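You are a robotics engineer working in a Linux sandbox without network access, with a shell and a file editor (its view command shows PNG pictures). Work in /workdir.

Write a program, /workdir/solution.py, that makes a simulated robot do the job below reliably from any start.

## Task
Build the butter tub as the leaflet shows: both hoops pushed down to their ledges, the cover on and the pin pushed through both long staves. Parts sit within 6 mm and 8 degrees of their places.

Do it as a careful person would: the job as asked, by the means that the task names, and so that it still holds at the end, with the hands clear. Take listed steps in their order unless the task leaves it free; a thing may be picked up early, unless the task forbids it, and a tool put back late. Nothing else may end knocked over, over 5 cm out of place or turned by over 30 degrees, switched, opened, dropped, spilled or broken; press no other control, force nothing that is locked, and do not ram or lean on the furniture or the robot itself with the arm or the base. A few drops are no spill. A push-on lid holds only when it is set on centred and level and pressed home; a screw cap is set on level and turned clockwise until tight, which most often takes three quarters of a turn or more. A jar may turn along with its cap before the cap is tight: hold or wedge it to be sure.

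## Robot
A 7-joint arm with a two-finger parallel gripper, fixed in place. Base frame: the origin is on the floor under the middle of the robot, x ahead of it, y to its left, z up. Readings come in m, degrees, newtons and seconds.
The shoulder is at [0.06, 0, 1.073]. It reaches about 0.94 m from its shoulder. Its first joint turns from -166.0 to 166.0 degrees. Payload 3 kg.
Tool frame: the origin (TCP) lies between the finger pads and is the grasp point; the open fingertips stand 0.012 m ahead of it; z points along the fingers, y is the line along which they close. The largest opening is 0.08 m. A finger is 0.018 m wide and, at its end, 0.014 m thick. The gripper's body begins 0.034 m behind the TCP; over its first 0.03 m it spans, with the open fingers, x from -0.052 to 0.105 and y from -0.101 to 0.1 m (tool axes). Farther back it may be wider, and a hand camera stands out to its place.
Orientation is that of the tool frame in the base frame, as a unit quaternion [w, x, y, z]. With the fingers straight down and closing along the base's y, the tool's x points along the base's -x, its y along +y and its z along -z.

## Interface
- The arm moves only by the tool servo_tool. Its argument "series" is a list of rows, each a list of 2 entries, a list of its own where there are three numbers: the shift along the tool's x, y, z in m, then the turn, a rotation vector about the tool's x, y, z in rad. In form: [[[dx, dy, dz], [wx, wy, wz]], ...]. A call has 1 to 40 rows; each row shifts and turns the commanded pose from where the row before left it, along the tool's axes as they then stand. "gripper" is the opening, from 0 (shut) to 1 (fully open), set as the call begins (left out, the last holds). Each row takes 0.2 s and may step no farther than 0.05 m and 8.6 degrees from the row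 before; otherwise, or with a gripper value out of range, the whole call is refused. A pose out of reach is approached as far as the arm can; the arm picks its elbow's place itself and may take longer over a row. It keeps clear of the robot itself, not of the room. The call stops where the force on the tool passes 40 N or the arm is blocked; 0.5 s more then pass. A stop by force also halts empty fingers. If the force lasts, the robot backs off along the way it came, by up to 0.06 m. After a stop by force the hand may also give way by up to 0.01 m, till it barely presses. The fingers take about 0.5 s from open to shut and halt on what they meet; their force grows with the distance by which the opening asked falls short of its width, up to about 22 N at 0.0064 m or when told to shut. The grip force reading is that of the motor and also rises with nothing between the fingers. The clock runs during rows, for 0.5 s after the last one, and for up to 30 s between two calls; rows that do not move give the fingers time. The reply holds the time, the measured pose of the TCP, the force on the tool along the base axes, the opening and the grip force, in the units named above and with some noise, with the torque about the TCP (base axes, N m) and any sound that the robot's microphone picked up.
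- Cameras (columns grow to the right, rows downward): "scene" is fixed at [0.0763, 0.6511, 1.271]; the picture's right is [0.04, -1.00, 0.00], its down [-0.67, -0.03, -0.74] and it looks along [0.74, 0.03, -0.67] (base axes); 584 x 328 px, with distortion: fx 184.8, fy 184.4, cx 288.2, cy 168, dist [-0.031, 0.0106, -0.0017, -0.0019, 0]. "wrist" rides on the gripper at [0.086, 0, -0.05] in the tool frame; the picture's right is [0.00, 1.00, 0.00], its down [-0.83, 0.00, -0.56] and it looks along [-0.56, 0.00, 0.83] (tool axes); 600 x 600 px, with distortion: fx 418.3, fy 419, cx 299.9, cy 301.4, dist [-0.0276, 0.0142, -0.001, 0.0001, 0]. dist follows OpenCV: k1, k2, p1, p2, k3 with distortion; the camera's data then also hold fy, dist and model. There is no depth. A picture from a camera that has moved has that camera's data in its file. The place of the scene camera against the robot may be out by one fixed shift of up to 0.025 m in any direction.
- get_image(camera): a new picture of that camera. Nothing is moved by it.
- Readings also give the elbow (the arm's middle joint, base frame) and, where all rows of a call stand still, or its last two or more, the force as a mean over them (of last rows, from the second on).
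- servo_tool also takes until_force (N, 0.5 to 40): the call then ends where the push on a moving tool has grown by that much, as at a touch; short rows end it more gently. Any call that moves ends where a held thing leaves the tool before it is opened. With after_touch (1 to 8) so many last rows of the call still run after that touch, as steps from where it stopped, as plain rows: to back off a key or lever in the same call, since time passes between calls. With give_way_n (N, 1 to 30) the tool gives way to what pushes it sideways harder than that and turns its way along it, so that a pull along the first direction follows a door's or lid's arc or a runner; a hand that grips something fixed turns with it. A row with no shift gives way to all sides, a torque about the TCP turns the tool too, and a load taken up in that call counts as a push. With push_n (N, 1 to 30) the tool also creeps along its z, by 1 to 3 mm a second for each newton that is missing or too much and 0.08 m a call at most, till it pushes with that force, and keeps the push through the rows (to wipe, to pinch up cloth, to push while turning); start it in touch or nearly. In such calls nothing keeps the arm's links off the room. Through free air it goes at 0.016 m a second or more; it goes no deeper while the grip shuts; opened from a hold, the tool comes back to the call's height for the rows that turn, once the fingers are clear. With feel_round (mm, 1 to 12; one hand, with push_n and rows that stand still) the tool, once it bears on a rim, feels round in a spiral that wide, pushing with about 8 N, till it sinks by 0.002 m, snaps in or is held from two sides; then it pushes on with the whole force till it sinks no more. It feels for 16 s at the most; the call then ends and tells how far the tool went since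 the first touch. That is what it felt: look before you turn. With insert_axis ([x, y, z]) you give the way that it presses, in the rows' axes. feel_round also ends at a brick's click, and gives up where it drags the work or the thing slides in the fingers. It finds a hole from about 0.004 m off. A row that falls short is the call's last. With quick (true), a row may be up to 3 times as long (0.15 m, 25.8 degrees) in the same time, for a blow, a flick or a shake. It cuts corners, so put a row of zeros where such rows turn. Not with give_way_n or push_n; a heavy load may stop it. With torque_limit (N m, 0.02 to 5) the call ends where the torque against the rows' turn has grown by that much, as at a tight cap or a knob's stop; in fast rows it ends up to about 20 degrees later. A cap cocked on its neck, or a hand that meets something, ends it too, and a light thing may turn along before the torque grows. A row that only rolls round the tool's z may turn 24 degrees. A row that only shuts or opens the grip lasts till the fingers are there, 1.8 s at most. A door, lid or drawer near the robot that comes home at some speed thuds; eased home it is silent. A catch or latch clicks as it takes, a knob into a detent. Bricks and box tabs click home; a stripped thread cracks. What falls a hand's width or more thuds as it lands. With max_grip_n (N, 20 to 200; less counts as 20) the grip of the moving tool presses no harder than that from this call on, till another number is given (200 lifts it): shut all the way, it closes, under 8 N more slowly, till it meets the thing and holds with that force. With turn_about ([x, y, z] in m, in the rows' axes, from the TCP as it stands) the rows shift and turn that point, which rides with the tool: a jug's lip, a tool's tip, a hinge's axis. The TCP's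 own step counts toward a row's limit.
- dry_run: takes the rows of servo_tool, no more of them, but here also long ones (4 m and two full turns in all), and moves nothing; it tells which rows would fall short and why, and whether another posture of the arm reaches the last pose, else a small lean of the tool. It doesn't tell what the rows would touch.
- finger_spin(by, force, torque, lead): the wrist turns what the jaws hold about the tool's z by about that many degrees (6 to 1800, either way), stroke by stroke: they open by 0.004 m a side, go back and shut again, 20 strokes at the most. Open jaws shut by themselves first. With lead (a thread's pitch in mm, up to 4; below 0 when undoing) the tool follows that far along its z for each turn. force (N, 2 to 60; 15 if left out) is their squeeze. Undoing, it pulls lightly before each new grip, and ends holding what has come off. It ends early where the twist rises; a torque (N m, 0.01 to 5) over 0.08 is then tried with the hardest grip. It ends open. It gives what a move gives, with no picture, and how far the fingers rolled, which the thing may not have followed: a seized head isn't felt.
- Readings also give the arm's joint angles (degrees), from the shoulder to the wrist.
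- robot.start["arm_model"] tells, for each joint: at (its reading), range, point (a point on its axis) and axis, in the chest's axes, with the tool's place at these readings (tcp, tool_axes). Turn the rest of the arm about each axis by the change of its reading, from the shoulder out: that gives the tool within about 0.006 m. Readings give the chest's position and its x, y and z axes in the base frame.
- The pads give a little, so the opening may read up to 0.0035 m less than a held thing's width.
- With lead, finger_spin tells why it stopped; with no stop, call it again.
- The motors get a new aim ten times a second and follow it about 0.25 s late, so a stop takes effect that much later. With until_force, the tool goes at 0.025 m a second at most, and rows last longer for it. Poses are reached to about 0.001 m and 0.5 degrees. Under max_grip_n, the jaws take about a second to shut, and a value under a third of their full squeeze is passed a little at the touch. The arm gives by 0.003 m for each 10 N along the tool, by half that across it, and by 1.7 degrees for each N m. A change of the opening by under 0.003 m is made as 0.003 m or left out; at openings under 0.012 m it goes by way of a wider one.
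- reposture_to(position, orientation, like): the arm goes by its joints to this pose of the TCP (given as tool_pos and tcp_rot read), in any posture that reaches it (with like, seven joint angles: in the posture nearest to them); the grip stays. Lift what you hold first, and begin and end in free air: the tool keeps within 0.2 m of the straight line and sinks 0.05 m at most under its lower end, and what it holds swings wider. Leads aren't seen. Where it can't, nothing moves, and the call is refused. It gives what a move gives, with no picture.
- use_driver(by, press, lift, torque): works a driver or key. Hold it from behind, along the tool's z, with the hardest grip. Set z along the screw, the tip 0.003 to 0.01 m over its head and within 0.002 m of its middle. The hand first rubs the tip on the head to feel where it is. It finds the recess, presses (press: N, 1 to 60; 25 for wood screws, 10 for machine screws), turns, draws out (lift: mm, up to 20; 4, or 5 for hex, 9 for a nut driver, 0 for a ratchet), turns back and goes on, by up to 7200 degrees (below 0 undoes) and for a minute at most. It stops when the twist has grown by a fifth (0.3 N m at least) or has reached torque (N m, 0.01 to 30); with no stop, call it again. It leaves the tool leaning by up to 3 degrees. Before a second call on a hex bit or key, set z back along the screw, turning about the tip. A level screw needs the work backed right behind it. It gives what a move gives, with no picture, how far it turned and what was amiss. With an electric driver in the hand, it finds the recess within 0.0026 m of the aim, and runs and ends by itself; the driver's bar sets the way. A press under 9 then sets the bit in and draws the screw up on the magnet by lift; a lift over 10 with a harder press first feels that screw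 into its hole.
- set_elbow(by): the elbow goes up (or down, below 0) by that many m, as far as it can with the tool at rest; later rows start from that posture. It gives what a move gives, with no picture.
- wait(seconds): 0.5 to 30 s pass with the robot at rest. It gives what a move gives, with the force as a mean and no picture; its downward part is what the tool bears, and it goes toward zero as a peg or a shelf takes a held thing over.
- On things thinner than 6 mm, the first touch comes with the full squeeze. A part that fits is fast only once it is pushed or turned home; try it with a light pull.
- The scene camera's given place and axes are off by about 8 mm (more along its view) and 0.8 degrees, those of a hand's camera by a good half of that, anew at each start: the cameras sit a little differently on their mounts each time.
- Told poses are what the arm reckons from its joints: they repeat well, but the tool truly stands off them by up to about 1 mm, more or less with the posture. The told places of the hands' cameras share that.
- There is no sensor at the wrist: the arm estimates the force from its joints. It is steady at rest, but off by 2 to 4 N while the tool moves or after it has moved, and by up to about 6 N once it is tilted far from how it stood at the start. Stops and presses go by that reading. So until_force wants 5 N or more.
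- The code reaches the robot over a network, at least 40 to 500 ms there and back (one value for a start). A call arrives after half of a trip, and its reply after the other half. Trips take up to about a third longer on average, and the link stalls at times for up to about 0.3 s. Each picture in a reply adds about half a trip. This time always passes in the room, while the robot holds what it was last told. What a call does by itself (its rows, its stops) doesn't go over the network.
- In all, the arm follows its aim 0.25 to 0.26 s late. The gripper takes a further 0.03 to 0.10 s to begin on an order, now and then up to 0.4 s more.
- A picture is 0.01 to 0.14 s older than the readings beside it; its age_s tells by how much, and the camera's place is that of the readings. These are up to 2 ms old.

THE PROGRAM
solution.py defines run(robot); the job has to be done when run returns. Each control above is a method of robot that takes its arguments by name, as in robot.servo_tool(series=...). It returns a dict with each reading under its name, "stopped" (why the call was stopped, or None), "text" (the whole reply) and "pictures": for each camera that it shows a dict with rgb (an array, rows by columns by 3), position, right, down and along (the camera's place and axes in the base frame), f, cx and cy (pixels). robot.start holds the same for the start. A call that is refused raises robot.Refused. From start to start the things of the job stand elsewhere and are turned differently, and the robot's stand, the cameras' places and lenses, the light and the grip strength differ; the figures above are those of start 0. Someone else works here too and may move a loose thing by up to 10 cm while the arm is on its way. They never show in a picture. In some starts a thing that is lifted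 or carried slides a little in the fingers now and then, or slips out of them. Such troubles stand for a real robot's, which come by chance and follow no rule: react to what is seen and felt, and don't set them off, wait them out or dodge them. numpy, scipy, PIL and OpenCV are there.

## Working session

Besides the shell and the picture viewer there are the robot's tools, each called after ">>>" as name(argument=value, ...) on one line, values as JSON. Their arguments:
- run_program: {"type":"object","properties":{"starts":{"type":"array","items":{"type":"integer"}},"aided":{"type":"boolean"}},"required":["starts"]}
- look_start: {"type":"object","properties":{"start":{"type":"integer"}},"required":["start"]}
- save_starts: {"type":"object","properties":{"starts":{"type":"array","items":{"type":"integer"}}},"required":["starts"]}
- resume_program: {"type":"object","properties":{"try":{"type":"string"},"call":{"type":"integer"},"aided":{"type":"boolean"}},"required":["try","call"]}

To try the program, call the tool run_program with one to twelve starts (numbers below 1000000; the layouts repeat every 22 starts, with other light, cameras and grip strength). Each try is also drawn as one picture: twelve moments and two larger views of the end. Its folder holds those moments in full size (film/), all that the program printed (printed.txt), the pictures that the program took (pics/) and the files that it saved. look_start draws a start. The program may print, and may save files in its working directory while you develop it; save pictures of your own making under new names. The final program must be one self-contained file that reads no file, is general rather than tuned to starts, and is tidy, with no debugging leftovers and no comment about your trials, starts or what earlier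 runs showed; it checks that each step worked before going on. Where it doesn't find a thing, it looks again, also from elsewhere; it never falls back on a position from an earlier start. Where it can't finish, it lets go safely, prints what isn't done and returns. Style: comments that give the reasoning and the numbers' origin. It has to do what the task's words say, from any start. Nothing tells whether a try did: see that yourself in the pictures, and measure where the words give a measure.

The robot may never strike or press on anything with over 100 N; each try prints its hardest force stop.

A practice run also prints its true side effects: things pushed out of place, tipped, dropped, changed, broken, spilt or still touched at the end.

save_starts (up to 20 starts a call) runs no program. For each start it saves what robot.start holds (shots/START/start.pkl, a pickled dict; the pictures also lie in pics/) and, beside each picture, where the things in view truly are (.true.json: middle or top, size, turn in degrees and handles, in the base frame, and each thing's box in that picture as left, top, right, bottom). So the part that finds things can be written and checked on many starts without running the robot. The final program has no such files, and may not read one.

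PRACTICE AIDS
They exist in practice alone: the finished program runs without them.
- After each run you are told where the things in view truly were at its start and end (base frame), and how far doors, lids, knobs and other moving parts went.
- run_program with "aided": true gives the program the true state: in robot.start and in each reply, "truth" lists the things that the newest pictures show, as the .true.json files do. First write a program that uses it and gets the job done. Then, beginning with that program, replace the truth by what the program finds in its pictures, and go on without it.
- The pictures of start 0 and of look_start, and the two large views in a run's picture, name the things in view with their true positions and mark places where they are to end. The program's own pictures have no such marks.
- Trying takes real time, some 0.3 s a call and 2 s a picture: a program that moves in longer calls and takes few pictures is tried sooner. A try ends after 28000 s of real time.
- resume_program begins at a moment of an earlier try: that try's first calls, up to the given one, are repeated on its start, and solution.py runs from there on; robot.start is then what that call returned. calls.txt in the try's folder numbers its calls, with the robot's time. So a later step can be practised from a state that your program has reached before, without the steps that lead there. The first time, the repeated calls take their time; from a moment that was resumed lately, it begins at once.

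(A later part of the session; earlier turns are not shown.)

>>> run_program(starts=[303,304,305,306,307,308,309,324], aided=true)

```text
start 303: the program ran to its end; ended at 1575 s after 1080 calls; force stops 0; side effects: none; picture: runs/054_start303/film.png
truly, at the start (base frame, m): long stave middle [0.166, 0.539, 0.774], turned 116.0 degrees; short stave middle [0.295, 0.379, 0.759], turned -128.0 degrees; short stave middle [0.171, 0.69, 0.73], turned -30.0 degrees; short stave middle [0.229, 0.489, 0.755], turned 45.0 degrees; short stave middle [0.329, 0.72, 0.727], turned 134.0 degrees; long stave middle [0.231, 0.742, 0.735], turned 135.0 degrees; short stave middle [0.383, 0.397, 0.736], turned 94.0 degrees; short stave middle [0.059, 0.587, 0.728], turned -35.0 degrees; short stave middle [0.131, 0.533, 0.759], turned 44.0 degrees; short stave middle [0.327, 0.624, 0.737], turned 149.0 degrees; light hoop middle [0.676, 0.273, 0.738], turned 44.0 degrees; dark hoop middle [0.564, 0.09, 0.738], turned -36.0 degrees; tub cover middle [0.788, 0.048, 0.746], turned 175.0 degrees; locking pin middle [0.428, 0.227, 0.738], turned 127.0 degrees; tub bottom middle [0.488, 0.361, 0.744], turned -45.0 degrees; stave board middle [0.452, 0.325, 0.736], turned -45.0 degrees
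truly, at the end (base frame, m): long stave middle [0.531, 0.318, 0.825], turned -45.0 degrees; short stave middle [0.433, 0.332, 0.798], turned -152.0 degrees; short stave middle [0.46, 0.306, 0.797], turned -117.0 degrees; long stave middle [0.444, 0.404, 0.825], turned 135.0 degrees; short stave middle [0.515, 0.416, 0.797], turned 63.0 degrees; short stave middle [0.427, 0.37, 0.797], turned 172.0 degrees; short stave middle [0.478, 0.421, 0.797], turned 99.0 degrees; light hoop middle [0.487, 0.362, 0.797], turned 45.0 degrees; dark hoop middle [0.488, 0.362, 0.84], turned -22.0 degrees; tub cover middle [0.488, 0.361, 0.869], turned 136.0 degrees; locking pin middle [0.49, 0.358, 0.892], turned -45.0 degrees; tub bottom middle [0.488, 0.361, 0.744], turned -45.0 degrees; stave board middle [0.452, 0.325, 0.736], turned -45.0 degrees
The tub is built.

start 304: the program ran to its end; ended at 2496 s after 1673 calls; force stops 0; side effects: none; picture: runs/054_start304/film.png
truly, at the start (base frame, m): long stave middle [0.138, 0.756, 0.736], turned -121.0 degrees; short stave middle [0.413, 0.662, 0.747], turned -94.0 degrees; short stave middle [0.353, 0.773, 0.737], turned 125.0 degrees; short stave middle [0.446, 0.688, 0.736], turned 86.0 degrees; short stave middle [0.119, 0.69, 0.731], turned -59.0 degrees; long stave middle [0.208, 0.84, 0.733], turned 135.0 degrees; short stave middle [0.14, 0.8, 0.727], turned -105.0 degrees; short stave middle [0.308, 0.697, 0.759], turned -130.0 degrees; short stave middle [0.237, 0.655, 0.737], turned 135.0 degrees; short stave middle [0.362, 0.534, 0.736], turned 75.0 degrees; light hoop middle [0.665, 0.361, 0.738], turned -45.0 degrees; dark hoop middle [0.714, 0.105, 0.738], turned 44.0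 degrees; tub cover middle [0.827, 0.213, 0.746], turned 59.0 degrees; locking pin middle [0.482, 0.341, 0.738], turned 133.0 degrees; stave board middle [0.488, 0.431, 0.736], turned -45.0 degrees
truly, at the end (base frame, m): long stave middle [0.567, 0.424, 0.825], turned -45.0 degrees; short stave middle [0.463, 0.477, 0.797], turned 171.0 degrees; short stave middle [0.496, 0.412, 0.797], turned -117.0 degrees; short stave middle [0.552, 0.522, 0.797], turned 63.0 degrees; long stave middle [0.481, 0.511, 0.825], turned 135.0 degrees; short stave middle [0.514, 0.528, 0.797], turned 99.0 degrees; short stave middle [0.469, 0.439, 0.798], turned -153.0 degrees; light hoop middle [0.524, 0.467, 0.797], turned 135.0 degrees; dark hoop middle [0.525, 0.468, 0.84], turned 73.0 degrees; tub cover middle [0.524, 0.467, 0.869], turned -45.0 degrees; locking pin middle [0.528, 0.463, 0.892], turned -45.0 degrees; stave board middle [0.488, 0.432, 0.736], turned -45.0 degrees; tub bottom middle [0.524, 0.467, 0.744], turned -45.0 degrees
[347 t519 c92] Trouble: the short stave was not where it had been seen
[365 t547 c95] STOP servo_tool [ 1.4 -0.1  0.3] stopped in row 4: the held thing left the tool; the 
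[390 t573 c97] Trouble: the short stave slipped out of the fingers
[797 t1200 c150] Trouble: the short stave was not where it had been seen
[911 t1371 c167] STOP servo_tool [ 1.8  0.2 -1.1] stopped in row 3: the held thing left the tool; th
[937 t1402 c182] Trouble: the pin slipped out of the fingers
[1028 t1545 c196] Trouble: the short stave was not where it had been seen
[1115 t1676 c214] MOVE short stave (-109,110,5) up [-0.99 -0.07  0.1 ] -> NUDGE (-89,110,5) cinf
[1122 t1691 c214] Trouble: the fingers cannot get at the short stave to move it
[1183 t1783 c225] Trouble: the short stave was not where it had been seen
[1229 t1846 c233] Trouble: the short stave was not where it had been seen
[1523 t2303 c261] STOP reposture_to [0.4 5.6 1.6] the held thing left the tool; the commanded pose i
[1553 t2336 c264] Trouble: the cover slipped out of the fingers
The tub is built.

start 305: the program ran to its end; ended at 2247 s after 1512 calls; force stops 0; side effects: none; picture: runs/054_start305/film.png
truly, at the start (base frame, m): long stave middle [0.186, 0.774, 0.734], turned -102.0 degrees; short stave middle [0.212, 0.445, 0.792], turned -47.0 degrees; short stave middle [0.154, 0.606, 0.746], turned 16.0 degrees; short stave middle [0.42, 0.234, 0.736], turned -169.0 degrees; short stave middle [0.192, 0.479, 0.758], turned -9.0 degrees; long stave middle [0.115, 0.632, 0.735], turned -164.0 degrees; short stave middle [0.335, 0.374, 0.736], turned -115.0 degrees; short stave middle [0.306, 0.684, 0.736], turned -161.0 degrees; short stave middle [0.236, 0.626, 0.759], turned -143.0 degrees; short stave middle [0.33, 0.502, 0.792], turned 105.0 degrees; light hoop middle [0.511, 0.288, 0.738], turned 51.0 degrees; dark hoop middle [0.614, 0.1, 0.738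], turned 46.0 degrees; tub cover middle [0.73, 0.218, 0.746], turned -97.0 degrees; locking pin middle [0.295, 0.328, 0.747], turned -45.0 degrees; tub bottom middle [0.417, 0.432, 0.744], turned -46.0 degrees; stave board middle [0.382, 0.396, 0.736], turned -45.0 degrees
truly, at the end (base frame, m): long stave middle [0.374, 0.477, 0.825], turned 134.0 degrees; short stave middle [0.388, 0.379, 0.797], turned -118.0 degrees; short stave middle [0.356, 0.444, 0.797], turned 170.0 degrees; long stave middle [0.459, 0.389, 0.825], turned -46.0 degrees; short stave middle [0.361, 0.406, 0.797], turned -154.0 degrees; short stave middle [0.445, 0.487, 0.797], turned 62.0 degrees; short stave middle [0.408, 0.494, 0.797], turned 98.0 degrees; light hoop middle [0.416, 0.433, 0.797], turned 96.0 degrees; dark hoop middle [0.417, 0.434, 0.84], turned -91.0 degrees; tub cover middle [0.416, 0.434, 0.869], turned 134.0 degrees; locking pin middle [0.419, 0.431, 0.892], turned -46.0 degrees; tub bottom middle [0.417, 0.433, 0.744], turned -46.0 degrees; stave board middle [0.382, 0.398, 0.736], turned -45.0 degrees
[257 t395 c70] MOVE long stave (-380,-61,5) up [-1.   -0.08 -0.05] -> NUDGE (-362,-69,5) cinf
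[321 t480 c80] Trouble: the long stave was not where it had been seen
[350 t517 c85] Trouble: the long stave was not where it had been seen
[453 t671 c103] Trouble: the long stave was not where it had been seen
[846 t1255 c143] Trouble: no clear way for the arm
[979 t1460 c160] Trouble: seen closely, the short stave cannot be taken as planned
[1029 t1537 c167] STOP reposture_to [ 1.8 -0.6 -2.3] the held thing left the tool; the commanded pos
[1054 t1565 c169] Trouble: the short stave slipped out of the fingers
[1054 t1565 c170] MOVE short stave (-136,56,17) up [ 0.76 -0.65  0.  ] -> NUDGE (-136,101,17) cinf
The tub is built.

start 306: the program ran to its end; ended at 1357 s after 980 calls; force stops 0; side effects: none; picture: runs/054_start306/film.png
truly, at the start (base frame, m): long stave middle [0.092, 0.757, 0.729], turned 2.0 degrees; short stave middle [0.363, 0.332, 0.792], turned -72.0 degrees; short stave middle [0.331, 0.426, 0.792], turned 119.0 degrees; short stave middle [0.185, 0.579, 0.792], turned -58.0 degrees; short stave middle [0.072, 0.649, 0.735], turned 135.0 degrees; long stave middle [-0.037, 0.55, 0.727], turned -134.0 degrees; short stave middle [0.154, 0.759, 0.734], turned 157.0 degrees; short stave middle [0.27, 0.678, 0.736], turned 88.0 degrees; short stave middle [0.255, 0.505, 0.737], turned 136.0 degrees; short stave middle [0.305, 0.378, 0.792], turned 79.0 degrees; light hoop middle [0.594, 0.29, 0.738], turned -45.0 degrees; dark hoop middle [0.67, 0.013, 0.738], turned 96.0 degrees; tub cover middle [0.803, 0.129, 0.745], turned -50.0 degrees; locking pin middle [0.33, 0.292, 0.747], turned -45.0 degrees; tub bottom middle [0.453, 0.396, 0.744], turned -45.0 degrees; stave board middle [0.417, 0.361, 0.736], turned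 -45.0 degrees
truly, at the end (base frame, m): long stave middle [0.408, 0.44, 0.825], turned 135.0 degrees; short stave middle [0.391, 0.407, 0.797], turned 171.0 degrees; long stave middle [0.495, 0.354, 0.825], turned -45.0 degrees; short stave middle [0.461, 0.336, 0.797], turned -81.0 degrees; short stave middle [0.424, 0.342, 0.797], turned -117.0 degrees; short stave middle [0.397, 0.369, 0.797], turned -153.0 degrees; light hoop middle [0.451, 0.398, 0.797], turned -16.0 degrees; dark hoop middle [0.452, 0.398, 0.84], turned 127.0 degrees; tub cover middle [0.451, 0.398, 0.869], turned -45.0 degrees; locking pin middle [0.456, 0.394, 0.892], turned -45.0 degrees; tub bottom middle [0.452, 0.397, 0.744], turned -45.0 degrees; stave board middle [0.417, 0.361, 0.736], turned -45.0 degrees; butter tub leaflet middle [0.778, 0.438, 0.853], turned -45.0 degrees
[287 t401 c68] Trouble: the short stave was not where it had been seen
[690 t969 c101] Trouble: the fingers did not get hold of the light hoop
[721 t1001 c104] Trouble: the light hoop was not where it had been seen
The tub is built.

start 307: the program ran to its end; ended at 2309 s after 1227 calls; force stops 0; side effects: none; picture: runs/054_start307/film.png
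truly, at the start (base frame, m): long stave middle [0.254, 0.633, 0.759], turned -42.0 degrees; short stave middle [0.428, 0.266, 0.736], turned -96.0 degrees; short stave middle [0.44, 0.611, 0.742], turned 54.0 degrees; short stave middle [0.461, 0.509, 0.736], turned 107.0 degrees; short stave middle [0.059, 0.566, 0.782], turned -75.0 degrees; long stave middle [0.404, 0.603, 0.734], turned -126.0 degrees; short stave middle [0.345, 0.385, 0.736], turned -123.0 degrees; short stave middle [0.412, 0.429, 0.792], turned 109.0 degrees; short stave middle [0.301, 0.498, 0.756], turned -135.0 degrees; short stave middle [0.206, 0.681, 0.736], turned -99.0 degrees; light hoop middle [0.555, 0.185, 0.738], turned 42.0 degrees; dark hoop middle [0.674, -0.043, 0.738], turned 69.0 degrees; tub cover middle [0.805, 0.119, 0.746], turned 154.0 degrees; locking pin middle [0.365, 0.257, 0.747], turned -45.0 degrees; tub bottom middle [0.488, 0.361, 0.744], turned -45.0 degrees; stave board middle [0.452, 0.325, 0.736], turned -45.0 degrees
truly, at the end (base frame, m): long stave middle [0.53, 0.318, 0.825], turned -45.0 degrees; short stave middle [0.459, 0.307, 0.798], turned -117.0 degrees; short stave middle [0.426, 0.371, 0.797], turned 171.0 degrees; long stave middle [0.444, 0.405, 0.825], turned 135.0 degrees; short stave middle [0.432, 0.334, 0.798], turned -153.0 degrees; short stave middle [0.477, 0.422, 0.797], turned 99.0 degrees; short stave middle [0.515, 0.416, 0.797], turned 63.0 degrees; light hoop middle [0.487, 0.362, 0.797], turned 56.0 degrees; dark hoop middle [0.488, 0.363, 0.84], turned -80.0 degrees; tub cover middle [0.487, 0.363, 0.869], turned 135.0 degrees; locking pin middle [0.49, 0.358, 0.892], turned -45.0 degrees; tub bottom middle [0.487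, 0.361, 0.744], turned -45.0 degrees; stave board middle [0.452, 0.326, 0.736], turned -45.0 degrees; butter tub leaflet middle [0.801, 0.465, 0.853], turned -46.0 degrees
[198 t385 c59] STOP reposture_to [ 4.3 -3.6  1. ] the held thing left the tool; the commanded pose i
[224 t426 c63] Trouble: the long stave slipped out of the fingers
[268 t503 c70] Trouble: the short stave was not where it had been seen
[364 t684 c80] Trouble: seen closely, the short stave cannot be taken as planned
[687 t1304 c110] Trouble: seen closely, the short stave cannot be taken as planned
[773 t1470 c120] STOP servo_tool [-2.3 -1.1  0.7] stopped in row 6: the held thing left the tool; th
[799 t1508 c121] Trouble: the short stave slipped out of the fingers
[969 t1818 c140] Trouble: the light hoop was not where it had been seen
The tub is built.

start 308: the program ran to its end; ended at 1812 s after 1242 calls; force stops 0; side effects: none; picture: runs/054_start308/film.png
truly, at the start (base frame, m): long stave middle [0.381, 0.594, 0.734], turned 12.0 degrees; short stave middle [0.177, 0.463, 0.731], turned -53.0 degrees; short stave middle [0.421, 0.486, 0.754], turned -147.0 degrees; short stave middle [0.349, 0.367, 0.753], turned -148.0 degrees; short stave middle [0.483, 0.135, 0.746], turned 120.0 degrees; long stave middle [0.245, 0.66, 0.727], turned -30.0 degrees; short stave middle [0.477, 0.227, 0.736], turned 48.0 degrees; short stave middle [0.402, 0.523, 0.792], turned -112.0 degrees; short stave middle [0.457, 0.205, 0.753], turned 139.0 degrees; short stave middle [0.5, 0.316, 0.792], turned -115.0 degrees; light hoop middle [0.735, 0.149, 0.738], turned -45.0 degrees; dark hoop middle [0.756, -0.138, 0.738], turned -125.0 degrees; tub cover middle [0.897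, 0.043, 0.746], turned -67.0 degrees; locking pin middle [0.575, 0.455, 0.733], turned -128.0 degrees; stave board middle [0.559, 0.219, 0.736], turned -45.0 degrees; tub bottom middle [0.594, 0.255, 0.744], turned -45.0 degrees
truly, at the end (base frame, m): long stave middle [0.637, 0.211, 0.825], turned -45.0 degrees; short stave middle [0.566, 0.2, 0.797], turned -117.0 degrees; short stave middle [0.534, 0.264, 0.797], turned 171.0 degrees; short stave middle [0.585, 0.315, 0.797], turned 99.0 degrees; long stave middle [0.551, 0.298, 0.825], turned 135.0 degrees; short stave middle [0.54, 0.227, 0.797], turned -153.0 degrees; short stave middle [0.622, 0.309, 0.797], turned 63.0 degrees; light hoop middle [0.594, 0.256, 0.797], turned 15.0 degrees; dark hoop middle [0.594, 0.256, 0.84], turned 85.0 degrees; tub cover middle [0.595, 0.255, 0.869], turned 135.0 degrees; locking pin middle [0.597, 0.251, 0.892], turned -45.0 degrees; tub bottom middle [0.594, 0.255, 0.744], turned -45.0 degrees; stave board middle [0.559, 0.219, 0.736], turned -45.0 degrees; butter tub leaflet middle [0.854, 0.368, 0.853], turned -44.0 degrees
[116 t173 c82] MOVE short stave (6,-163,16) up [ 0.81 -0.58  0.  ] -> NUDGE (20,-149,16) cinf
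[278 t414 c99] STOP servo_tool [-0.3 -0.2  0.9] stopped in row 4: the held thing left the tool; the 
[303 t441 c103] Trouble: the long stave slipped out of the fingers
[425 t627 c112] Trouble: the short stave has slid to the ends of the fingers
[567 t834 c123] STOP reposture_to [1.3 0.6 1.6] the held thing left the tool; the commanded pose is 
[593 t863 c125] Trouble: the short stave slipped out of the fingers
[799 t1176 c142] STOP servo_tool [-2.  -0.2  0.8] stopped in row 3: the held thing left the tool; th
[824 t1203 c144] Trouble: the short stave slipped out of the fingers
[896 t1306 c149] Trouble: the light hoop seems to have moved
[925 t1338 c153] Trouble: the light hoop was not where it had been seen
The tub is built.

start 309: the program ran to its end; ended at 1548 s after 1039 calls; force stops 0; side effects: none; picture: runs/054_start309/film.png
truly, at the start (base frame, m): long stave middle [0.029, 0.752, 0.725], turned -12.0 degrees; short stave middle [0.191, 0.496, 0.736], turned -82.0 degrees; short stave middle [-0.018, 0.654, 0.753], turned 100.0 degrees; short stave middle [0.234, 0.662, 0.736], turned -149.0 degrees; short stave middle [0.089, 0.553, 0.775], turned -16.0 degrees; long stave middle [0.183, 0.736, 0.735], turned -95.0 degrees; short stave middle [0.056, 0.596, 0.784], turned 10.0 degrees; short stave middle [0.012, 0.56, 0.794], turned -45.0 degrees; short stave middle [-0.099, 0.669, 0.732], turned 135.0 degrees; short stave middle [0.271, 0.613, 0.792], turned -123.0 degrees; light hoop middle [0.516, 0.314, 0.738], turned -51.0 degrees; dark hoop middle [0.484, 0.103, 0.738], turned -45.0 degrees; tub cover middle [0.612, 0.202, 0.746], turned -45.0 degrees; locking pin middle [0.276, 0.266, 0.737], turned 83.0 degrees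; stave board middle [0.311, 0.396, 0.736], turned -45.0 degrees
truly, at the end (base frame, m): long stave middle [0.302, 0.473, 0.825], turned 135.0 degrees; short stave middle [0.291, 0.402, 0.797], turned -153.0 degrees; short stave middle [0.401, 0.457, 0.797], turned 27.0 degrees; short stave middle [0.285, 0.44, 0.797], turned 171.0 degrees; long stave middle [0.389, 0.386, 0.825], turned -45.0 degrees; short stave middle [0.374, 0.485, 0.798], turned 63.0 degrees; short stave middle [0.318, 0.376, 0.797], turned -117.0 degrees; short stave middle [0.336, 0.491, 0.798], turned 99.0 degrees; light hoop middle [0.346, 0.431, 0.797], turned -23.0 degrees; dark hoop middle [0.346, 0.431, 0.84], turned -15.0 degrees; tub cover middle [0.346, 0.43, 0.869], turned -45.0 degrees; locking pin middle [0.349, 0.427, 0.892], turned -45.0 degrees; tub bottom middle [0.346, 0.43, 0.744], turned -45.0 degrees; stave board middle [0.311, 0.396, 0.736], turned -45.0 degrees; butter tub leaflet middle [0.662, 0.533, 0.853], turned -35.0 degrees
[344 t516 c77] Trouble: the short stave was not where it had been seen
[456 t684 c86] STOP reposture_to [ 1.2 -1.3  1.9] the held thing left the tool; the commanded pose i
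[481 t713 c89] Trouble: the short stave slipped out of the fingers
[726 t1073 c109] Trouble: no clear way for the arm
The tub is built.

start 324: the program ran to its end; ended at 1718 s after 1114 calls; force stops 0; side effects: none; picture: runs/054_start324/film.png
truly, at the start (base frame, m): long stave middle [0.205, 0.741, 0.735], turned 92.0 degrees; short stave middle [0.162, 0.563, 0.751], turned -150.0 degrees; short stave middle [0.295, 0.506, 0.757], turned -135.0 degrees; short stave middle [0.406, 0.286, 0.736], turned 91.0 degrees; short stave middle [0.346, 0.445, 0.792], turned 102.0 degrees; long stave middle [0.014, 0.623, 0.733], turned -51.0 degrees; short stave middle [0.3, 0.764, 0.741], turned -12.0 degrees; short stave middle [0.031, 0.585, 0.735], turned -63.0 degrees; short stave middle [0.018, 0.667, 0.734], turned 122.0 degrees; short stave middle [0.315, 0.679, 0.736], turned -139.0 degrees; light hoop middle [0.594, 0.29, 0.738], turned -45.0 degrees; dark hoop middle [0.561, 0.088, 0.738], turned 125.0 degrees; tub cover middle [0.759, 0.153, 0.746], turned 156.0 degrees; locking pin middle [0.33, 0.292, 0.747], turned -45.0 degrees; tub bottom middle [0.453, 0.396, 0.744], turned -45.0 degrees; stave board middle [0.417, 0.361, 0.736], turned -45.0 degrees
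truly, at the end (base frame, m): long stave middle [0.495, 0.353, 0.825], turned -45.0 degrees; short stave middle [0.392, 0.406, 0.797], turned 171.0 degrees; short stave middle [0.443, 0.457, 0.797], turned 99.0 degrees; long stave middle [0.409, 0.44, 0.825], turned 135.0 degrees; short stave middle [0.397, 0.368, 0.797], turned -153.0 degrees; short stave middle [0.424, 0.341, 0.797], turned -117.0 degrees; light hoop middle [0.452, 0.396, 0.797], turned -31.0 degrees; dark hoop middle [0.452, 0.397, 0.84], turned 156.0 degrees; tub cover middle [0.453, 0.397, 0.869], turned -45.0 degrees; locking pin middle [0.457, 0.393, 0.892], turned -45.0 degrees; tub bottom middle [0.452, 0.396, 0.744], turned -45.0 degrees; stave board middle [0.417, 0.361, 0.736], turned -45.0 degrees; butter tub leaflet middle [0.755, 0.497, 0.853], turned -33.0 degrees
The tub is built.
```

```bash
cd /workdir/dev; cat src/10_geometry.py src/20_parts.py src/30_arm.py
```

```text
from contextlib import contextmanager
from dataclasses import dataclass
from functools import cached_property, lru_cache, partial
from itertools import product

import cv2
import numpy as np
from scipy.spatial.transform import Rotation

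# ------------------------------------------------------------------ geometry
# Lengths are in m and angles in rad unless a name says otherwise. A pose is a
# 4 x 4 matrix. A box is a 5 x 3 array: its three axes, its middle, its half sizes.

MM = 0.001
DEG = np.pi / 180
UP = np.array([0.0, 0.0, 1.0])
norm = np.linalg.norm


def unit(v):
    v = np.asarray(v, float)
    return v / (norm(v, axis=-1, keepdims=True) + 1e-12)


def dot(a, b):
    return np.einsum("...i,...i->...", a, b)


def rot(axis, angle):
    """Rotation matrices about x, y or z (axis 0, 1, 2)."""
    angle = np.asarray(angle, float)
    i, j = (axis + 1) % 3, (axis + 2) % 3
    R = np.zeros(angle.shape + (3, 3))
    R[..., axis, axis] = 1
    R[..., i, i] = R[..., j, j] = np.cos(angle)
    R[..., j, i] = np.sin(angle)
    R[..., i, j] = -R[..., j, i]
    return R


def from_rotvec(w):
    return Rotation.from_rotvec(w).as_matrix()


def to_rotvec(R):
    return Rotation.from_matrix(R).as_rotvec()


def axes(z, x):
    """The right-handed frame with this z, and its x as near to the given x as can be."""
    z = unit(z)
    y = unit(np.cross(z, x))
    return np.stack([np.cross(y, z), y, z + 0 * y], -1)


def pose(R=np.eye(3), p=(0, 0, 0)):
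    R, p = np.asarray(R, float), np.asarray(p, float)
    T = np.zeros(np.broadcast_shapes(R.shape[:-2], p.shape[:-1]) + (4, 4))
    T[..., :3, :3], T[..., :3, 3], T[..., 3, 3] = R, p, 1
    return T


def inv(T):
    Rt = np.swapaxes(T[..., :3, :3], -1, -2)
    return pose(Rt, -(Rt @ T[..., :3, 3:])[..., 0])


def apply(T, points):
    return np.asarray(points, float) @ np.swapaxes(T[..., :3, :3], -1, -2) + (
        T[:3, 3] if T.ndim == 2 else T[..., None, :3, 3])


def shifted(T, by):
    return pose(T[..., :3, :3], T[..., :3, 3] + by)


def heading(v):
    return np.arctan2(v[..., 1], v[..., 0])


def level_dir(angle):
    return rot(2, angle)[..., 0]


def angle_between(a, b):
    return np.arccos(np.clip(dot(unit(a), unit(b)), -1, 1))


def apart(A, B):
    """Distance and angle between two poses."""
    return norm(A[:3, 3] - B[:3, 3]), norm(to_rotvec(A[:3, :3].T @ B[:3, :3]))


def close_to(A, B, distance, angle):
    return bool(np.all(np.less(apart(A, B), (distance, angle))))


def between(A, B, step, turn):
    """Poses on the straight way from A to B (A left out), at most step and turn apart."""
    w = to_rotvec(A[:3, :3].T @ B[:3, :3])
    way = B[:3, 3] - A[:3, 3]
    n = int(max(1, np.ceil(norm(way) / step), np.ceil(norm(w) / turn)))
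    f = np.arange(1, n + 1)[:, None] / n
    return pose(A[:3, :3] @ from_rotvec(f * w), A[:3, 3] + f * way)


def within(points, area, margin=0.0):
    """Which points lie over an area that is given by two corners."""
    return ((points[..., :2] > area[0] + margin) & (points[..., :2] < area[1] - margin)).all(-1)


def box(x, y, z):
    """A box from its spans along x, y and z in mm."""
    lo, hi = np.sort(np.array([x, y, z], float).T, 0) * MM
    return np.vstack([np.eye(3), (lo + hi) / 2, (hi - lo) / 2])


def placed(T, boxes):
    """Boxes (n) carried by one pose or by many: the result is (..., n, 5, 3)."""
    out = boxes @ np.swapaxes(T[..., None, :3, :3], -1, -2)
    out[..., 3, :] += T[..., None, :3, 3]
    out[..., 4, :] = boxes[..., 4, :]
    return out


def grown(boxes, by):
    out = boxes.copy()
    out[..., 4, :] += by
    return out


SIGNS = np.array([[x, y, z] for x in (-1, 1) for y in (-1, 1) for z in (-1, 1)], float)
NO_BOXES = np.zeros((0, 5, 3))


def corners(boxes):
    return boxes[..., 3:4, :] + (SIGNS * boxes[..., 4:5, :]) @ boxes[..., :3, :]


def point_gaps(points, boxes):
    """Distance of each point (n) from each box (m), 0 inside: (n, m)."""
    local = points @ boxes[:, :3].reshape(-1, 3).T - dot(boxes[:, :3], boxes[:, 3:4]).ravel()
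    out = np.maximum(np.abs(local) - boxes[:, 4].ravel(), 0).reshape(len(points), len(boxes), 3)
    return np.sqrt(dot(out, out))


def pair_gaps(a, b):
    """Gap between boxes a[i] and b[i] by the 15 separating axes; below 0 where they overlap."""
    R = a[:, :3] @ np.swapaxes(b[:, :3], 1, 2)
    A = np.abs(R)
    t = dot(a[:, :3], (b[:, 3] - a[:, 3])[:, None])
    ha, hb = a[:, 4], b[:, 4]
    best = np.maximum((np.abs(t) - ha - dot(A, hb[:, None])).max(1),
                      (np.abs((t[:, None] @ R)[:, 0]) - hb - (ha[:, None] @ A)[:, 0]).max(1))
    i, j = [1, 2, 0], [2, 0, 1]
    reach = np.abs(t[:, j, None] * R[:, i] - t[:, i, None] * R[:, j])
    width = (ha[:, i, None] * A[:, j] + ha[:, j, None] * A[:, i]
             + hb[:, None, i] * A[:, :, j] + hb[:, None, j] * A[:, :, i])
    length = np.sqrt(np.maximum(1 - R * R, 0))
    crossed = np.where(length > 0.05, (reach - width) / np.maximum(length, 0.05), -np.inf)
    return np.maximum(best, crossed.max((1, 2)))


def gaps(moving, fixed, far=0.03):
    """For each moving box, the gap to the nearest fixed box, cut off at far."""
    flat = moving.reshape(-1, 5, 3)
    out = np.full(len(flat), float(far))
    for s in range(0, len(flat), 4000):
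        a = flat[s:s + 4000]
        reach = norm(a[:, 4], axis=1) + far
        lo, hi = (a[:, 3] - reach[:, None]).min(0), (a[:, 3] + reach[:, None]).max(0)
        span = (np.abs(fixed[:, :3]) * fixed[:, 4, :, None]).sum(1)
        b = fixed[((fixed[:, 3] + span > lo) & (fixed[:, 3] - span < hi)).all(1)]
        i, j = np.nonzero(point_gaps(a[:, 3], b) < reach[:, None])
        if len(i):
            np.minimum.at(out, s + i, pair_gaps(a[i], b[j]))
    return out.reshape(moving.shape[:-2])


def hidden(eye, points, boxes):
    """Which points have one of the boxes between them and the eye."""
    if not len(boxes) or not len(points):
        return np.zeros(len(points), bool)
    start = dot(boxes[:, :3], eye - boxes[:, 3:4])
    way = ((points - eye) @ boxes[:, :3].reshape(-1, 3).T).reshape(len(points), -1, 3)
    way = 1 / np.where(np.abs(way) < 1e-9, 1e-9, way)
    mid, half = -start * way, boxes[:, 4] * np.abs(way)
    enter, leave = (mid - half).max(2), (mid + half).min(2)
    return ((enter < leave) & (enter < 1) & (leave > 0)).any(1)


# ------------------------------------------------------------------ the kit
# Sizes in mm, measured by fitting these same outlines to close pictures of the parts.


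def loft(rings, caps=True):
    """Edges (start, end and both face normals) of a solid stacked from counter-clockwise rings along z."""
    S = np.asarray(rings, float) * MM
    nxt = np.roll(S, -1, 1)
    side = unit(np.cross(unit(nxt[1:] - S[:-1]), unit(S[1:] - nxt[:-1])))
    cap = np.tile(UP, (1, S.shape[1], 1))
    faces = np.concatenate([-cap if caps else side[:1], side, cap])
    groups = ((S, S[:-1]), (nxt, S[1:]), (faces[:-1], side), (faces[1:], np.roll(side, 1, 1)))
    return np.stack([np.concatenate([g.reshape(-1, 3) for g in group]) for group in groups], 1)


def outline(ring, z, inward=False):
    """The top edge of an upright wall; inward where the wall faces the ring's middle."""
    A = np.c_[ring, np.full(len(ring), z)] * MM
    B = np.roll(A, -1, 0)
    wall = np.cross(unit(B - A), UP)
    return np.stack([A, B, np.tile(UP, (len(A), 1)), -wall if inward else wall], 1)


def circle(radius, n=48, phase=0.0):
    return radius * level_dir(phase + np.arange(n) * 2 * np.pi / n)[:, :2]


def rectangle(x, y):
    return np.array([(x[0], y[0]), (x[1], y[0]), (x[1], y[1]), (x[0], y[1])], float)


def at_height(ring, z):
    return np.c_[ring, np.full(len(ring), z)]


def carried(T, edges):
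    return np.concatenate([apply(T, edges[:, :2]), edges[:, 2:] @ T[:3, :3].T], 1)


def ring_boxes(inner, outer, z, n=20):
    half = (inner + outer) / 2 * np.tan(np.pi / n)
    return placed(pose(rot(2, np.arange(n) * 2 * np.pi / n)),
                  np.array([box((inner, outer), (-half, half), z)]))[:, 0]


def disc_boxes(apothem, z, n=10):
    """A regular polygon as the union of the strips between its opposite sides."""
    half = apothem * np.tan(np.pi / n)
    return placed(pose(rot(2, np.arange(n // 2) * 2 * np.pi / n)),
                  np.array([box((-apothem, apothem), (-half, half), z)]))[:, 0]


class Shape:
    """A part's edges as sample points, the boxes round it, and boxes within it that hide its far edges."""

    def __init__(self, name, edges, boxes, core=NO_BOXES, step=0.006):
        self.name, self.boxes, self.core = name, np.array(boxes), np.array(core)
        self.edges = edges = np.concatenate(edges)
        length = norm(edges[:, 1] - edges[:, 0], axis=1)
        bend = angle_between(edges[:, 2], edges[:, 3])
        keep = (length > 1.5 * MM) & (bend > 2 * DEG)
        edges, length, bend = edges[keep], length[keep], bend[keep]
        count = np.maximum(1, np.round(length / step)).astype(int)
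        e = np.repeat(np.arange(len(edges)), count)
        f = np.concatenate([(np.arange(c) + 0.5) / c for c in count])[:, None]
        self.points = edges[e, 0] + f * (edges[e, 1] - edges[e, 0])
        self.along = unit(edges[e, 1] - edges[e, 0])
        self.normals = edges[e, 2:]
        self.length = (length / count)[e]
        # The facets of a round surface show only where they form its outline.
        self.crease = bend[e] > 32 * DEG
        tips = corners(self.boxes).reshape(-1, 3)
        self.middle = (tips.min(0) + tips.max(0)) / 2
        self.size = norm(tips - self.middle, axis=1).max()


def stave_shape(name, height):
    """Origin: foot of the flat inner face. x points out of the tub and z up the stave."""
    def section(z, thick, cut=0.0, inner=0.0):
        # The sides are bevelled by 18 degrees (ten staves); the outer face is an arc.
        corner = thick - 3.1 * (56 + thick) / 70
        half = [17.5 + 0.325 * x - cut for x in (inner, corner)]
        arc = [(thick - (thick - corner) * s * s, half[1] * s, z) for s in np.linspace(-1, 1, 5)]
        return [(inner, half[0], z), (inner, -half[0], z)] + arc

    edges = [loft([section(0, 12.7, 2.7, 2.3), section(5.5, 14), section(52, 14), section(55, 11),
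                   section(95, 11), section(98, 8), *[section(125, 8)] * (height > 125),
                   section(height - 5, 8), section(height, 6)])]
    if name == "long stave":
        for x, sign in ((0, -1), (8, 1)):
            rim = outline(circle(HOLE_RADIUS / MM, 12), 0, inward=True)
            edges.append(carried(pose(axes((sign, 0, 0), UP), (x * MM, 0, HOLE_HEIGHT)), rim))
    steps = ((14, 21, (0, 55)), (11, 20, (55, 98)), (8, 19.2, (98, height)))
    shape = Shape(name, edges, [box((0, t), (-w, w), z) for t, w, z in steps],
                  [box((0.4, t - 3.2), (-17.3, 17.3), (max(z[0] - 3, 5), z[1] - 3)) for t, _, z in steps])
    shape.height = height * MM
    # For rough searches: some points on the sharp edges, and the straight edges that a line
    # in space may be, each with the number of turns to try about it.
    lengthwise = np.flatnonzero(shape.crease & (np.abs(shape.along[:, 2]) > 0.95))
    crosswise = np.flatnonzero(shape.crease & (np.abs(shape.along[:, 1]) > 0.9)
                               & (np.abs(np.abs(shape.points[:, 1]) - 0.011) < 0.006))
    crosswise = crosswise[np.abs(shape.points[crosswise, 2] - shape.middle[2]) > 0.058]
    shape.sparse = np.r_[lengthwise[::3], crosswise]
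    y = shape.points[shape.sparse, 1]
    side = np.arange(len(y)) < len(lengthwise[::3])
    shape.regions = np.float32([side & (y > 0), side & (y < 0), ~side]).T
    runs = [((0, 17.5, 3), (0, 17.5, height)), ((10.9, 21, 5), (10.9, 21, 52)), ((8, 20.1, 55), (8, 20.1, 95)),
            ((11.5, 21.2, 5), (7.5, 20, 95)), ((11.5, 21.2, 5), (4, 19, height)), ((5.2, 19.2, 98), (5.2, 19.2, height))]
    shape.anchors = [(*(np.array(run) * (MM, side * MM, MM)), 48) for run in runs for side in (-1, 1)]
    shape.anchors += [(*(np.array([(x, -18, z), (x, 18, z)]) * MM), 120)
                      for x, z in ((2, 0), (11, 3), (11, 53), (8, 96), (2, height))]
    return shape


@lru_cache(maxsize=None)
def crown_shape(stave, free_sides):
    """Joints hardly show, so a stave in the tub is known by its top and by its free sides (1 toward y, -1 away)."""
    y, z = stave.edges[:, :2, 1], stave.edges[:, :2, 2]
    at_side = np.abs(y).min(1) > 0.017
    shows = np.where(at_side, np.isin(np.sign(y[:, 0]), free_sides) & (z.min(1) > 0.05) | (z.max(1) > 0.13), z.min(1) > 0.119)
    return Shape(stave.name, [stave.edges[shows]], stave.boxes, stave.core, step=0.005)


def hoop_shape(name, inner):
    """Origin: middle of the lower rim. The wall is 4.5 mm thick and 17 mm high."""
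    outer = inner + 4.5
    rims = np.concatenate([outline(circle(outer), 17), outline(circle(inner), 17, inward=True)])
    lower = carried(pose(rot(0, np.pi), (0, 0, 17 * MM)), rims)
    shape = Shape(name, [rims, lower], ring_boxes(inner, outer, (0, 17)),
                  ring_boxes(inner + 1, outer - 1.5, (1, 16)), step=0.009)
    shape.radius = (inner + outer) / 2 * MM
    return shape


def cover_shape():
    """Origin: middle of the plug's underside. x runs along the handle, from flat to flat."""
    first = np.arccos(53.5 / 63)
    angles = np.linspace(first, np.pi - first, 11)
    rim = 63 * level_dir(np.r_[angles, angles + np.pi])[:, :2]
    handle = rectangle((-39.9, 39.9), (-7.9, 7.9))
    edges = [loft([at_height(rim, 8.4), at_height(rim, 17)]),
             loft([at_height(handle, 17), at_height(handle, 31.6)], caps=False)]
    grip = box((-40, 40), (-8, 8), (17, 32))
    boxes = [grip, box((-53.5, 53.5), (-40, 40), (0, 17)), box((-42, 42), (-54, 54), (0, 17)),
             box((-25, 25), (-62, 62), (8, 17))]
    core = [grown(grip, -MM), box((-52, 52), (-33, 33), (9, 16.5)), box((-33, 33), (-52, 52), (9, 16.5))]
    return Shape("cover", edges, boxes, core, step=0.008)


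def pin_shape():
    """Origin: the tip. z runs to the head."""
    profile = ((3, 0), (5, 5), (5, 145), (9.9, 145.01), (9.9, 171.5))
    return Shape("pin", [loft([at_height(circle(r, 20), z) for r, z in profile])],
                 [box((-5, 5), (-5, 5), (0, 145)), box((-9.5, 9.5), (-9.5, 9.5), (145, 171.5))],
                 [box((-3.3, 3.3), (-3.3, 3.3), (1, 146)), box((-6.8, 6.8), (-6.8, 6.8), (145.5, 171))])


def bottom_shape(rim):
    """Origin: middle of the underside. x points at one of the ten flats of the floor."""
    floor = circle(53.1 / np.cos(np.pi / 10), 10, np.pi / 10)
    edges = [outline(floor, 26), outline(circle(74.5), 28), outline(circle(71.05), 28, inward=True)]
    return Shape("tub bottom", edges if rim else edges[:1],
                 np.concatenate([ring_boxes(71, 74.5, (0, 28)), disc_boxes(54.5, (0, 26))]),
                 np.concatenate([ring_boxes(71.3, 73.3, (0, 27)), disc_boxes(52.3, (0, 25))]), step=0.008)


def board_shape(rim):
    """Origin: on the board's face where the tub belongs. The two racks lie toward -x."""
    edges = [outline(rectangle((-430, 430), (-215, 115)), -1.8)] * rim      # below its eased corner
    boxes = [box((-430, 430), (-215, 115), (-12, 0))]
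    for y in RACK_ROWS:
        edges.append(outline(rectangle((-400, -130), (y - 31, y + 31)), RACK_HEIGHT))
        boxes.append(box((-400, -130), (y - 31, y + 31), (0, RACK_HEIGHT)))
        edges += [outline(rectangle((x - 8, x + 8), (y - 23.5, y + 23.5)), RACK_HEIGHT, inward=True)
                  for x in RACK_SLOTS]
    rests = [box((x - 5, x + 5), (-175, -145), (0, 17.5)) for x in (-50, 30)]       # for the pin
    # Between its slots a rack is solid.
    ends = np.r_[-400, np.add.outer(RACK_SLOTS, (-8, 8)).ravel(), -130].reshape(-1, 2)
    core = [box(x, (y - 31, y + 31), (0, RACK_HEIGHT)) for x in ends for y in RACK_ROWS]
    core += [box((-400, -130), (y + s * 23.5, y + s * 31), (0, RACK_HEIGHT)) for s in (-1, 1) for y in RACK_ROWS]
    # The rests are solid up to their notches.
    core += [box((x - 5, x + 5), (-174, -146), (0, 12)) for x in (-50, 30)]
    return Shape("board", edges, boxes + rests, grown(np.array(boxes[:1] + core), -MM), step=0.012)


RACK_ROWS, RACK_SLOTS, RACK_HEIGHT = (5, -135), (-375, -320, -265, -210, -155), 21.5
BOARD_THICKNESS, BOARD_AREA = 0.010, np.array([(-430, -215), (430, 115)]) * MM
TABLE_AREA = np.array([(-570, -232), (560, 260)]) * MM      # what there is of the table round the board
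HOLE_HEIGHT, HOLE_RADIUS = 0.158, 0.0062
SHORT, LONG = stave_shape("short stave", 125), stave_shape("long stave", 180)
LIGHT_HOOP, DARK_HOOP = hoop_shape("light hoop", 66.6), hoop_shape("dark hoop", 63.6)
BOTTOM, FLOOR = bottom_shape(rim=True), bottom_shape(rim=False)
BOARD, RACKS = board_shape(rim=True), board_shape(rim=False)
COVER, PIN = cover_shape(), pin_shape()


class Part:
    """A shape and the pose at which it was last seen."""

    def __init__(self, shape, T, score=0.0):
        self.shape, self.T, self.score = shape, T, score
        self.gain = self.lead = self.shown = 0.0
        self.failed = []        # grasps that did not hold, as tool poses in the part's frame
        self.shoves = 0         # how often it was moved only to make room
        self.doubts = 0         # how many close looks running did not bear it out
        self.stuck = False      # whether no move was found for it where it lies

    @property
    def boxes(self):
        return placed(self.T, self.shape.boxes)

    @property
    def middle(self):
        return apply(self.T, self.shape.middle)


def boxes_of(parts):
    return np.concatenate([NO_BOXES] + [part.boxes for part in parts])


# ------------------------------------------------------------------ the arm's kinematics and bulk
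# Link vectors with all joints at 0, as they follow from robot.start["arm_model"].

SHOULDER = np.array([0.06, 0.0, 1.073])
UPPER_ARM = np.array([0.0825, 0.0, 0.316])
FOREARM = np.array([-0.0825, 0.0, 0.384])
WRIST_TO_TCP = np.array([-0.088, 0.0, 0.207])
LIMITS = DEG * np.array([[-164, 164], [-99, 99], [-164, 164], [6, 174],
                         [-164, 164], [-33, 179], [-209, 119]], float)
FULL_OPENING = 0.08

# The hand in the tool frame. The outer spans are the data sheet's; the steps
# between them were measured in pictures of the hand.
HAND = np.array([
    box((-21, 21), (-101, 101), (-64, -34)),     # body, near the fingers
    box((-26, 26), (-104, 102), (-104, -64)),    # body, behind
    box((-32, 32), (-70, 70), (-104, -76)),      # body, round the flange
    box((-52, -20), (-23, 23), (-95, -46)),      # box on its back
    box((72, 106), (-17, 17), (-85, -44)),       # camera
    box((30, 80), (-8, 8), (-108, -66)),         # camera's stalk
    box((-45, 45), (-102, 45), (-158, -100)),    # flange with its grip
])
WRIST_BULK = np.array([box((-132, 48), (-56, 56), (-82, 51))])
FOREARM_BULK = np.array([box((-56, 56), (-60, 130), (-260, 53))])
# The robot's own column, the pole on the back left corner of its stand, and that stand, in the base frame.
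ROBOT_BULK = np.array([box((-160, 150), (-95, 95), (700, 1200)), box((-200, -145), (142, 198), (700, 1800)),
                       box((-160, 160), (-150, 150), (600, 760))])
# The wrist camera in the tool frame: its right, down and along axes and its place.
CAMERA = pose(axes((-0.56, 0, 0.83), (0, 1, 0)), (0.086, 0, -0.05))


def fingers(opening):
    """Each finger as three boxes: it is 14 mm thick at its end and 27 mm at its root."""
    y = opening / 2 / MM
    return np.array([box((-w, w), (s * y, s * (y + thick)), z) for s in (-1, 1)
                     for w, thick, z in ((9, 14, (0, 12)), (9.5, 18, (-12, 0)), (11, 27, (-34, -12)))])


def hand_boxes(opening):
    return np.concatenate([fingers(opening), HAND])


def chain(q):
    """The frames after each joint, and the places of elbow, wrist and TCP."""
    frames = [rot(2, q[..., 0])]
    for joint, axis in enumerate((1, 2, 1, 2, 1, 2), 1):
        frames.append(frames[-1] @ rot(axis, q[..., joint]))
    elbow = SHOULDER + frames[2] @ UPPER_ARM
    wrist = elbow + frames[3] @ FOREARM
    return frames, elbow, wrist, wrist + frames[5] @ WRIST_TO_TCP


def tool_pose(q):
    frames, _, _, tcp = chain(q)
    return pose(frames[6], tcp)


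def joint_axes(q):
    """The direction of each joint's axis, and a point on it."""
    frames, elbow, wrist, tcp = chain(q)
    return np.array([F[:, 2 - k % 2] for k, F in enumerate(frames)]), np.array([SHOULDER] * 3 + [elbow, wrist, wrist, tcp])


def clears_pole(q):
    """The arm itself keeps the middle of its elbow 0.15 m from the pole's axis."""
    return norm((chain(q)[1] - ROBOT_BULK[1, 3])[..., :2], axis=-1) > 0.158


def link_boxes(q):
    frames, _, wrist, _ = chain(q)
    return np.concatenate([placed(pose(frames[5], wrist), WRIST_BULK),
                           placed(pose(frames[4], wrist), FOREARM_BULK)], -3)


def joint_room(q):
    return np.minimum(q - LIMITS[:, 0], LIMITS[:, 1] - q)


def posture_cost(q):
    """Low for an upright elbow, far from the joints' stops and from full stretch (joint 4 at 27 degrees)."""
    return (0.5 * q[..., 2] ** 2 + 0.1 * q[..., 4] ** 2
            + 15 * (np.maximum(0, 0.35 - joint_room(q)) ** 2).sum(-1)
            + 8 * np.maximum(0, 55 * DEG - q[..., 3]) ** 2)


def in_reach(T):
    """A quick test for many poses: the flange, 0.207 m behind the TCP, gets no farther than 0.8 m from the shoulder."""
    return norm(T[..., :3, 3] - WRIST_TO_TCP[2] * T[..., :3, 2] - SHOULDER, axis=-1) < 0.8


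def postures(T, steps=110):
    """All postures that reach a pose, best first. For a given joint 7 the rest has a closed form."""
    q7 = np.linspace(*LIMITS[6], steps)
    R6 = T[:3, :3] @ rot(2, -q7)
    to_wrist = T[:3, 3] - R6 @ WRIST_TO_TCP - SHOULDER
    a, b = norm(UPPER_ARM), norm(FOREARM)
    straight = np.arctan2(UPPER_ARM[0], UPPER_ARM[2]) - np.arctan2(FOREARM[0], FOREARM[2])
    with np.errstate(invalid="ignore"):
        q4 = straight + np.arccos((dot(to_wrist, to_wrist) - a * a - b * b) / (2 * a * b))
        in4 = rot(1, -q4) @ UPPER_ARM + FOREARM
        in6 = (to_wrist[:, None] @ R6)[:, 0]
        q5 = np.arcsin(-in6[:, 1] / in4[:, 0])
    k = np.tile(np.flatnonzero(np.isfinite(q5)), 2)
    q5 = q5[k]
    q5[len(k) // 2:] = -q5[len(k) // 2:] % (2 * np.pi) - np.pi
    q6 = np.arctan2(in4[k, 0] * np.cos(q5), in4[k, 2]) - np.arctan2(in6[k, 0], in6[k, 2])
    q6 = (q6 + np.pi / 2) % (2 * np.pi) - np.pi / 2
    R3 = R6[k] @ rot(1, -q6) @ rot(2, -q5) @ rot(1, -q4[k])
    q = np.concatenate([np.stack([
        np.arctan2(s * R3[:, 1, 2], s * R3[:, 0, 2]), s * np.arccos(np.clip(R3[:, 2, 2], -1, 1)),
        np.arctan2(s * R3[:, 2, 1], -s * R3[:, 2, 0]), q4[k], q5, q6, q7[k]], -1) for s in (1, -1)])
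    q = q[(joint_room(q).min(1) > 6 * DEG) & (q[:, 3] > 36 * DEG) & (np.abs(q[:, 2]) < 75 * DEG)]
    q = q[clears_pole(q)]
    return q[np.argsort(posture_cost(q))]


def few_postures(T):
    """Up to four of the better postures for a pose, which differ well from one another."""
    q = postures(T)
    return q[::min(7, len(q) // 4 + 1)][:4]


def follow(q, poses):
    """The postures along close-set poses by least joint motion, as the servo goes; None if it cannot."""
    out = []
    for T in poses:
        before = q
        for _ in range(10):
            frames, _, _, tcp = chain(q)
            E = T[:3, :3] @ frames[6].T
            error = np.r_[T[:3, 3] - tcp, (E - E.T)[[2, 0, 1], [1, 2, 0]] / 2]
            if norm(error) < 0.002:
                break
            spin, pivots = joint_axes(q)
            J = np.hstack([np.cross(spin, tcp - pivots), spin]).T
            free = J.T * np.clip(joint_room(q) / (14 * DEG), 0, 1)[:, None] ** 4       # a joint near its stop does less
            q = q + free @ np.linalg.solve(J @ free + 2e-5 * np.eye(6), error)
        else:
            return None
        if joint_room(q).min() < 2 * DEG or q[3] < 32 * DEG or np.abs(q - before).max() > 25 * DEG:
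            return None
        out.append(q)
    return np.array(out) if clears_pole(np.array(out)).all() else None
```

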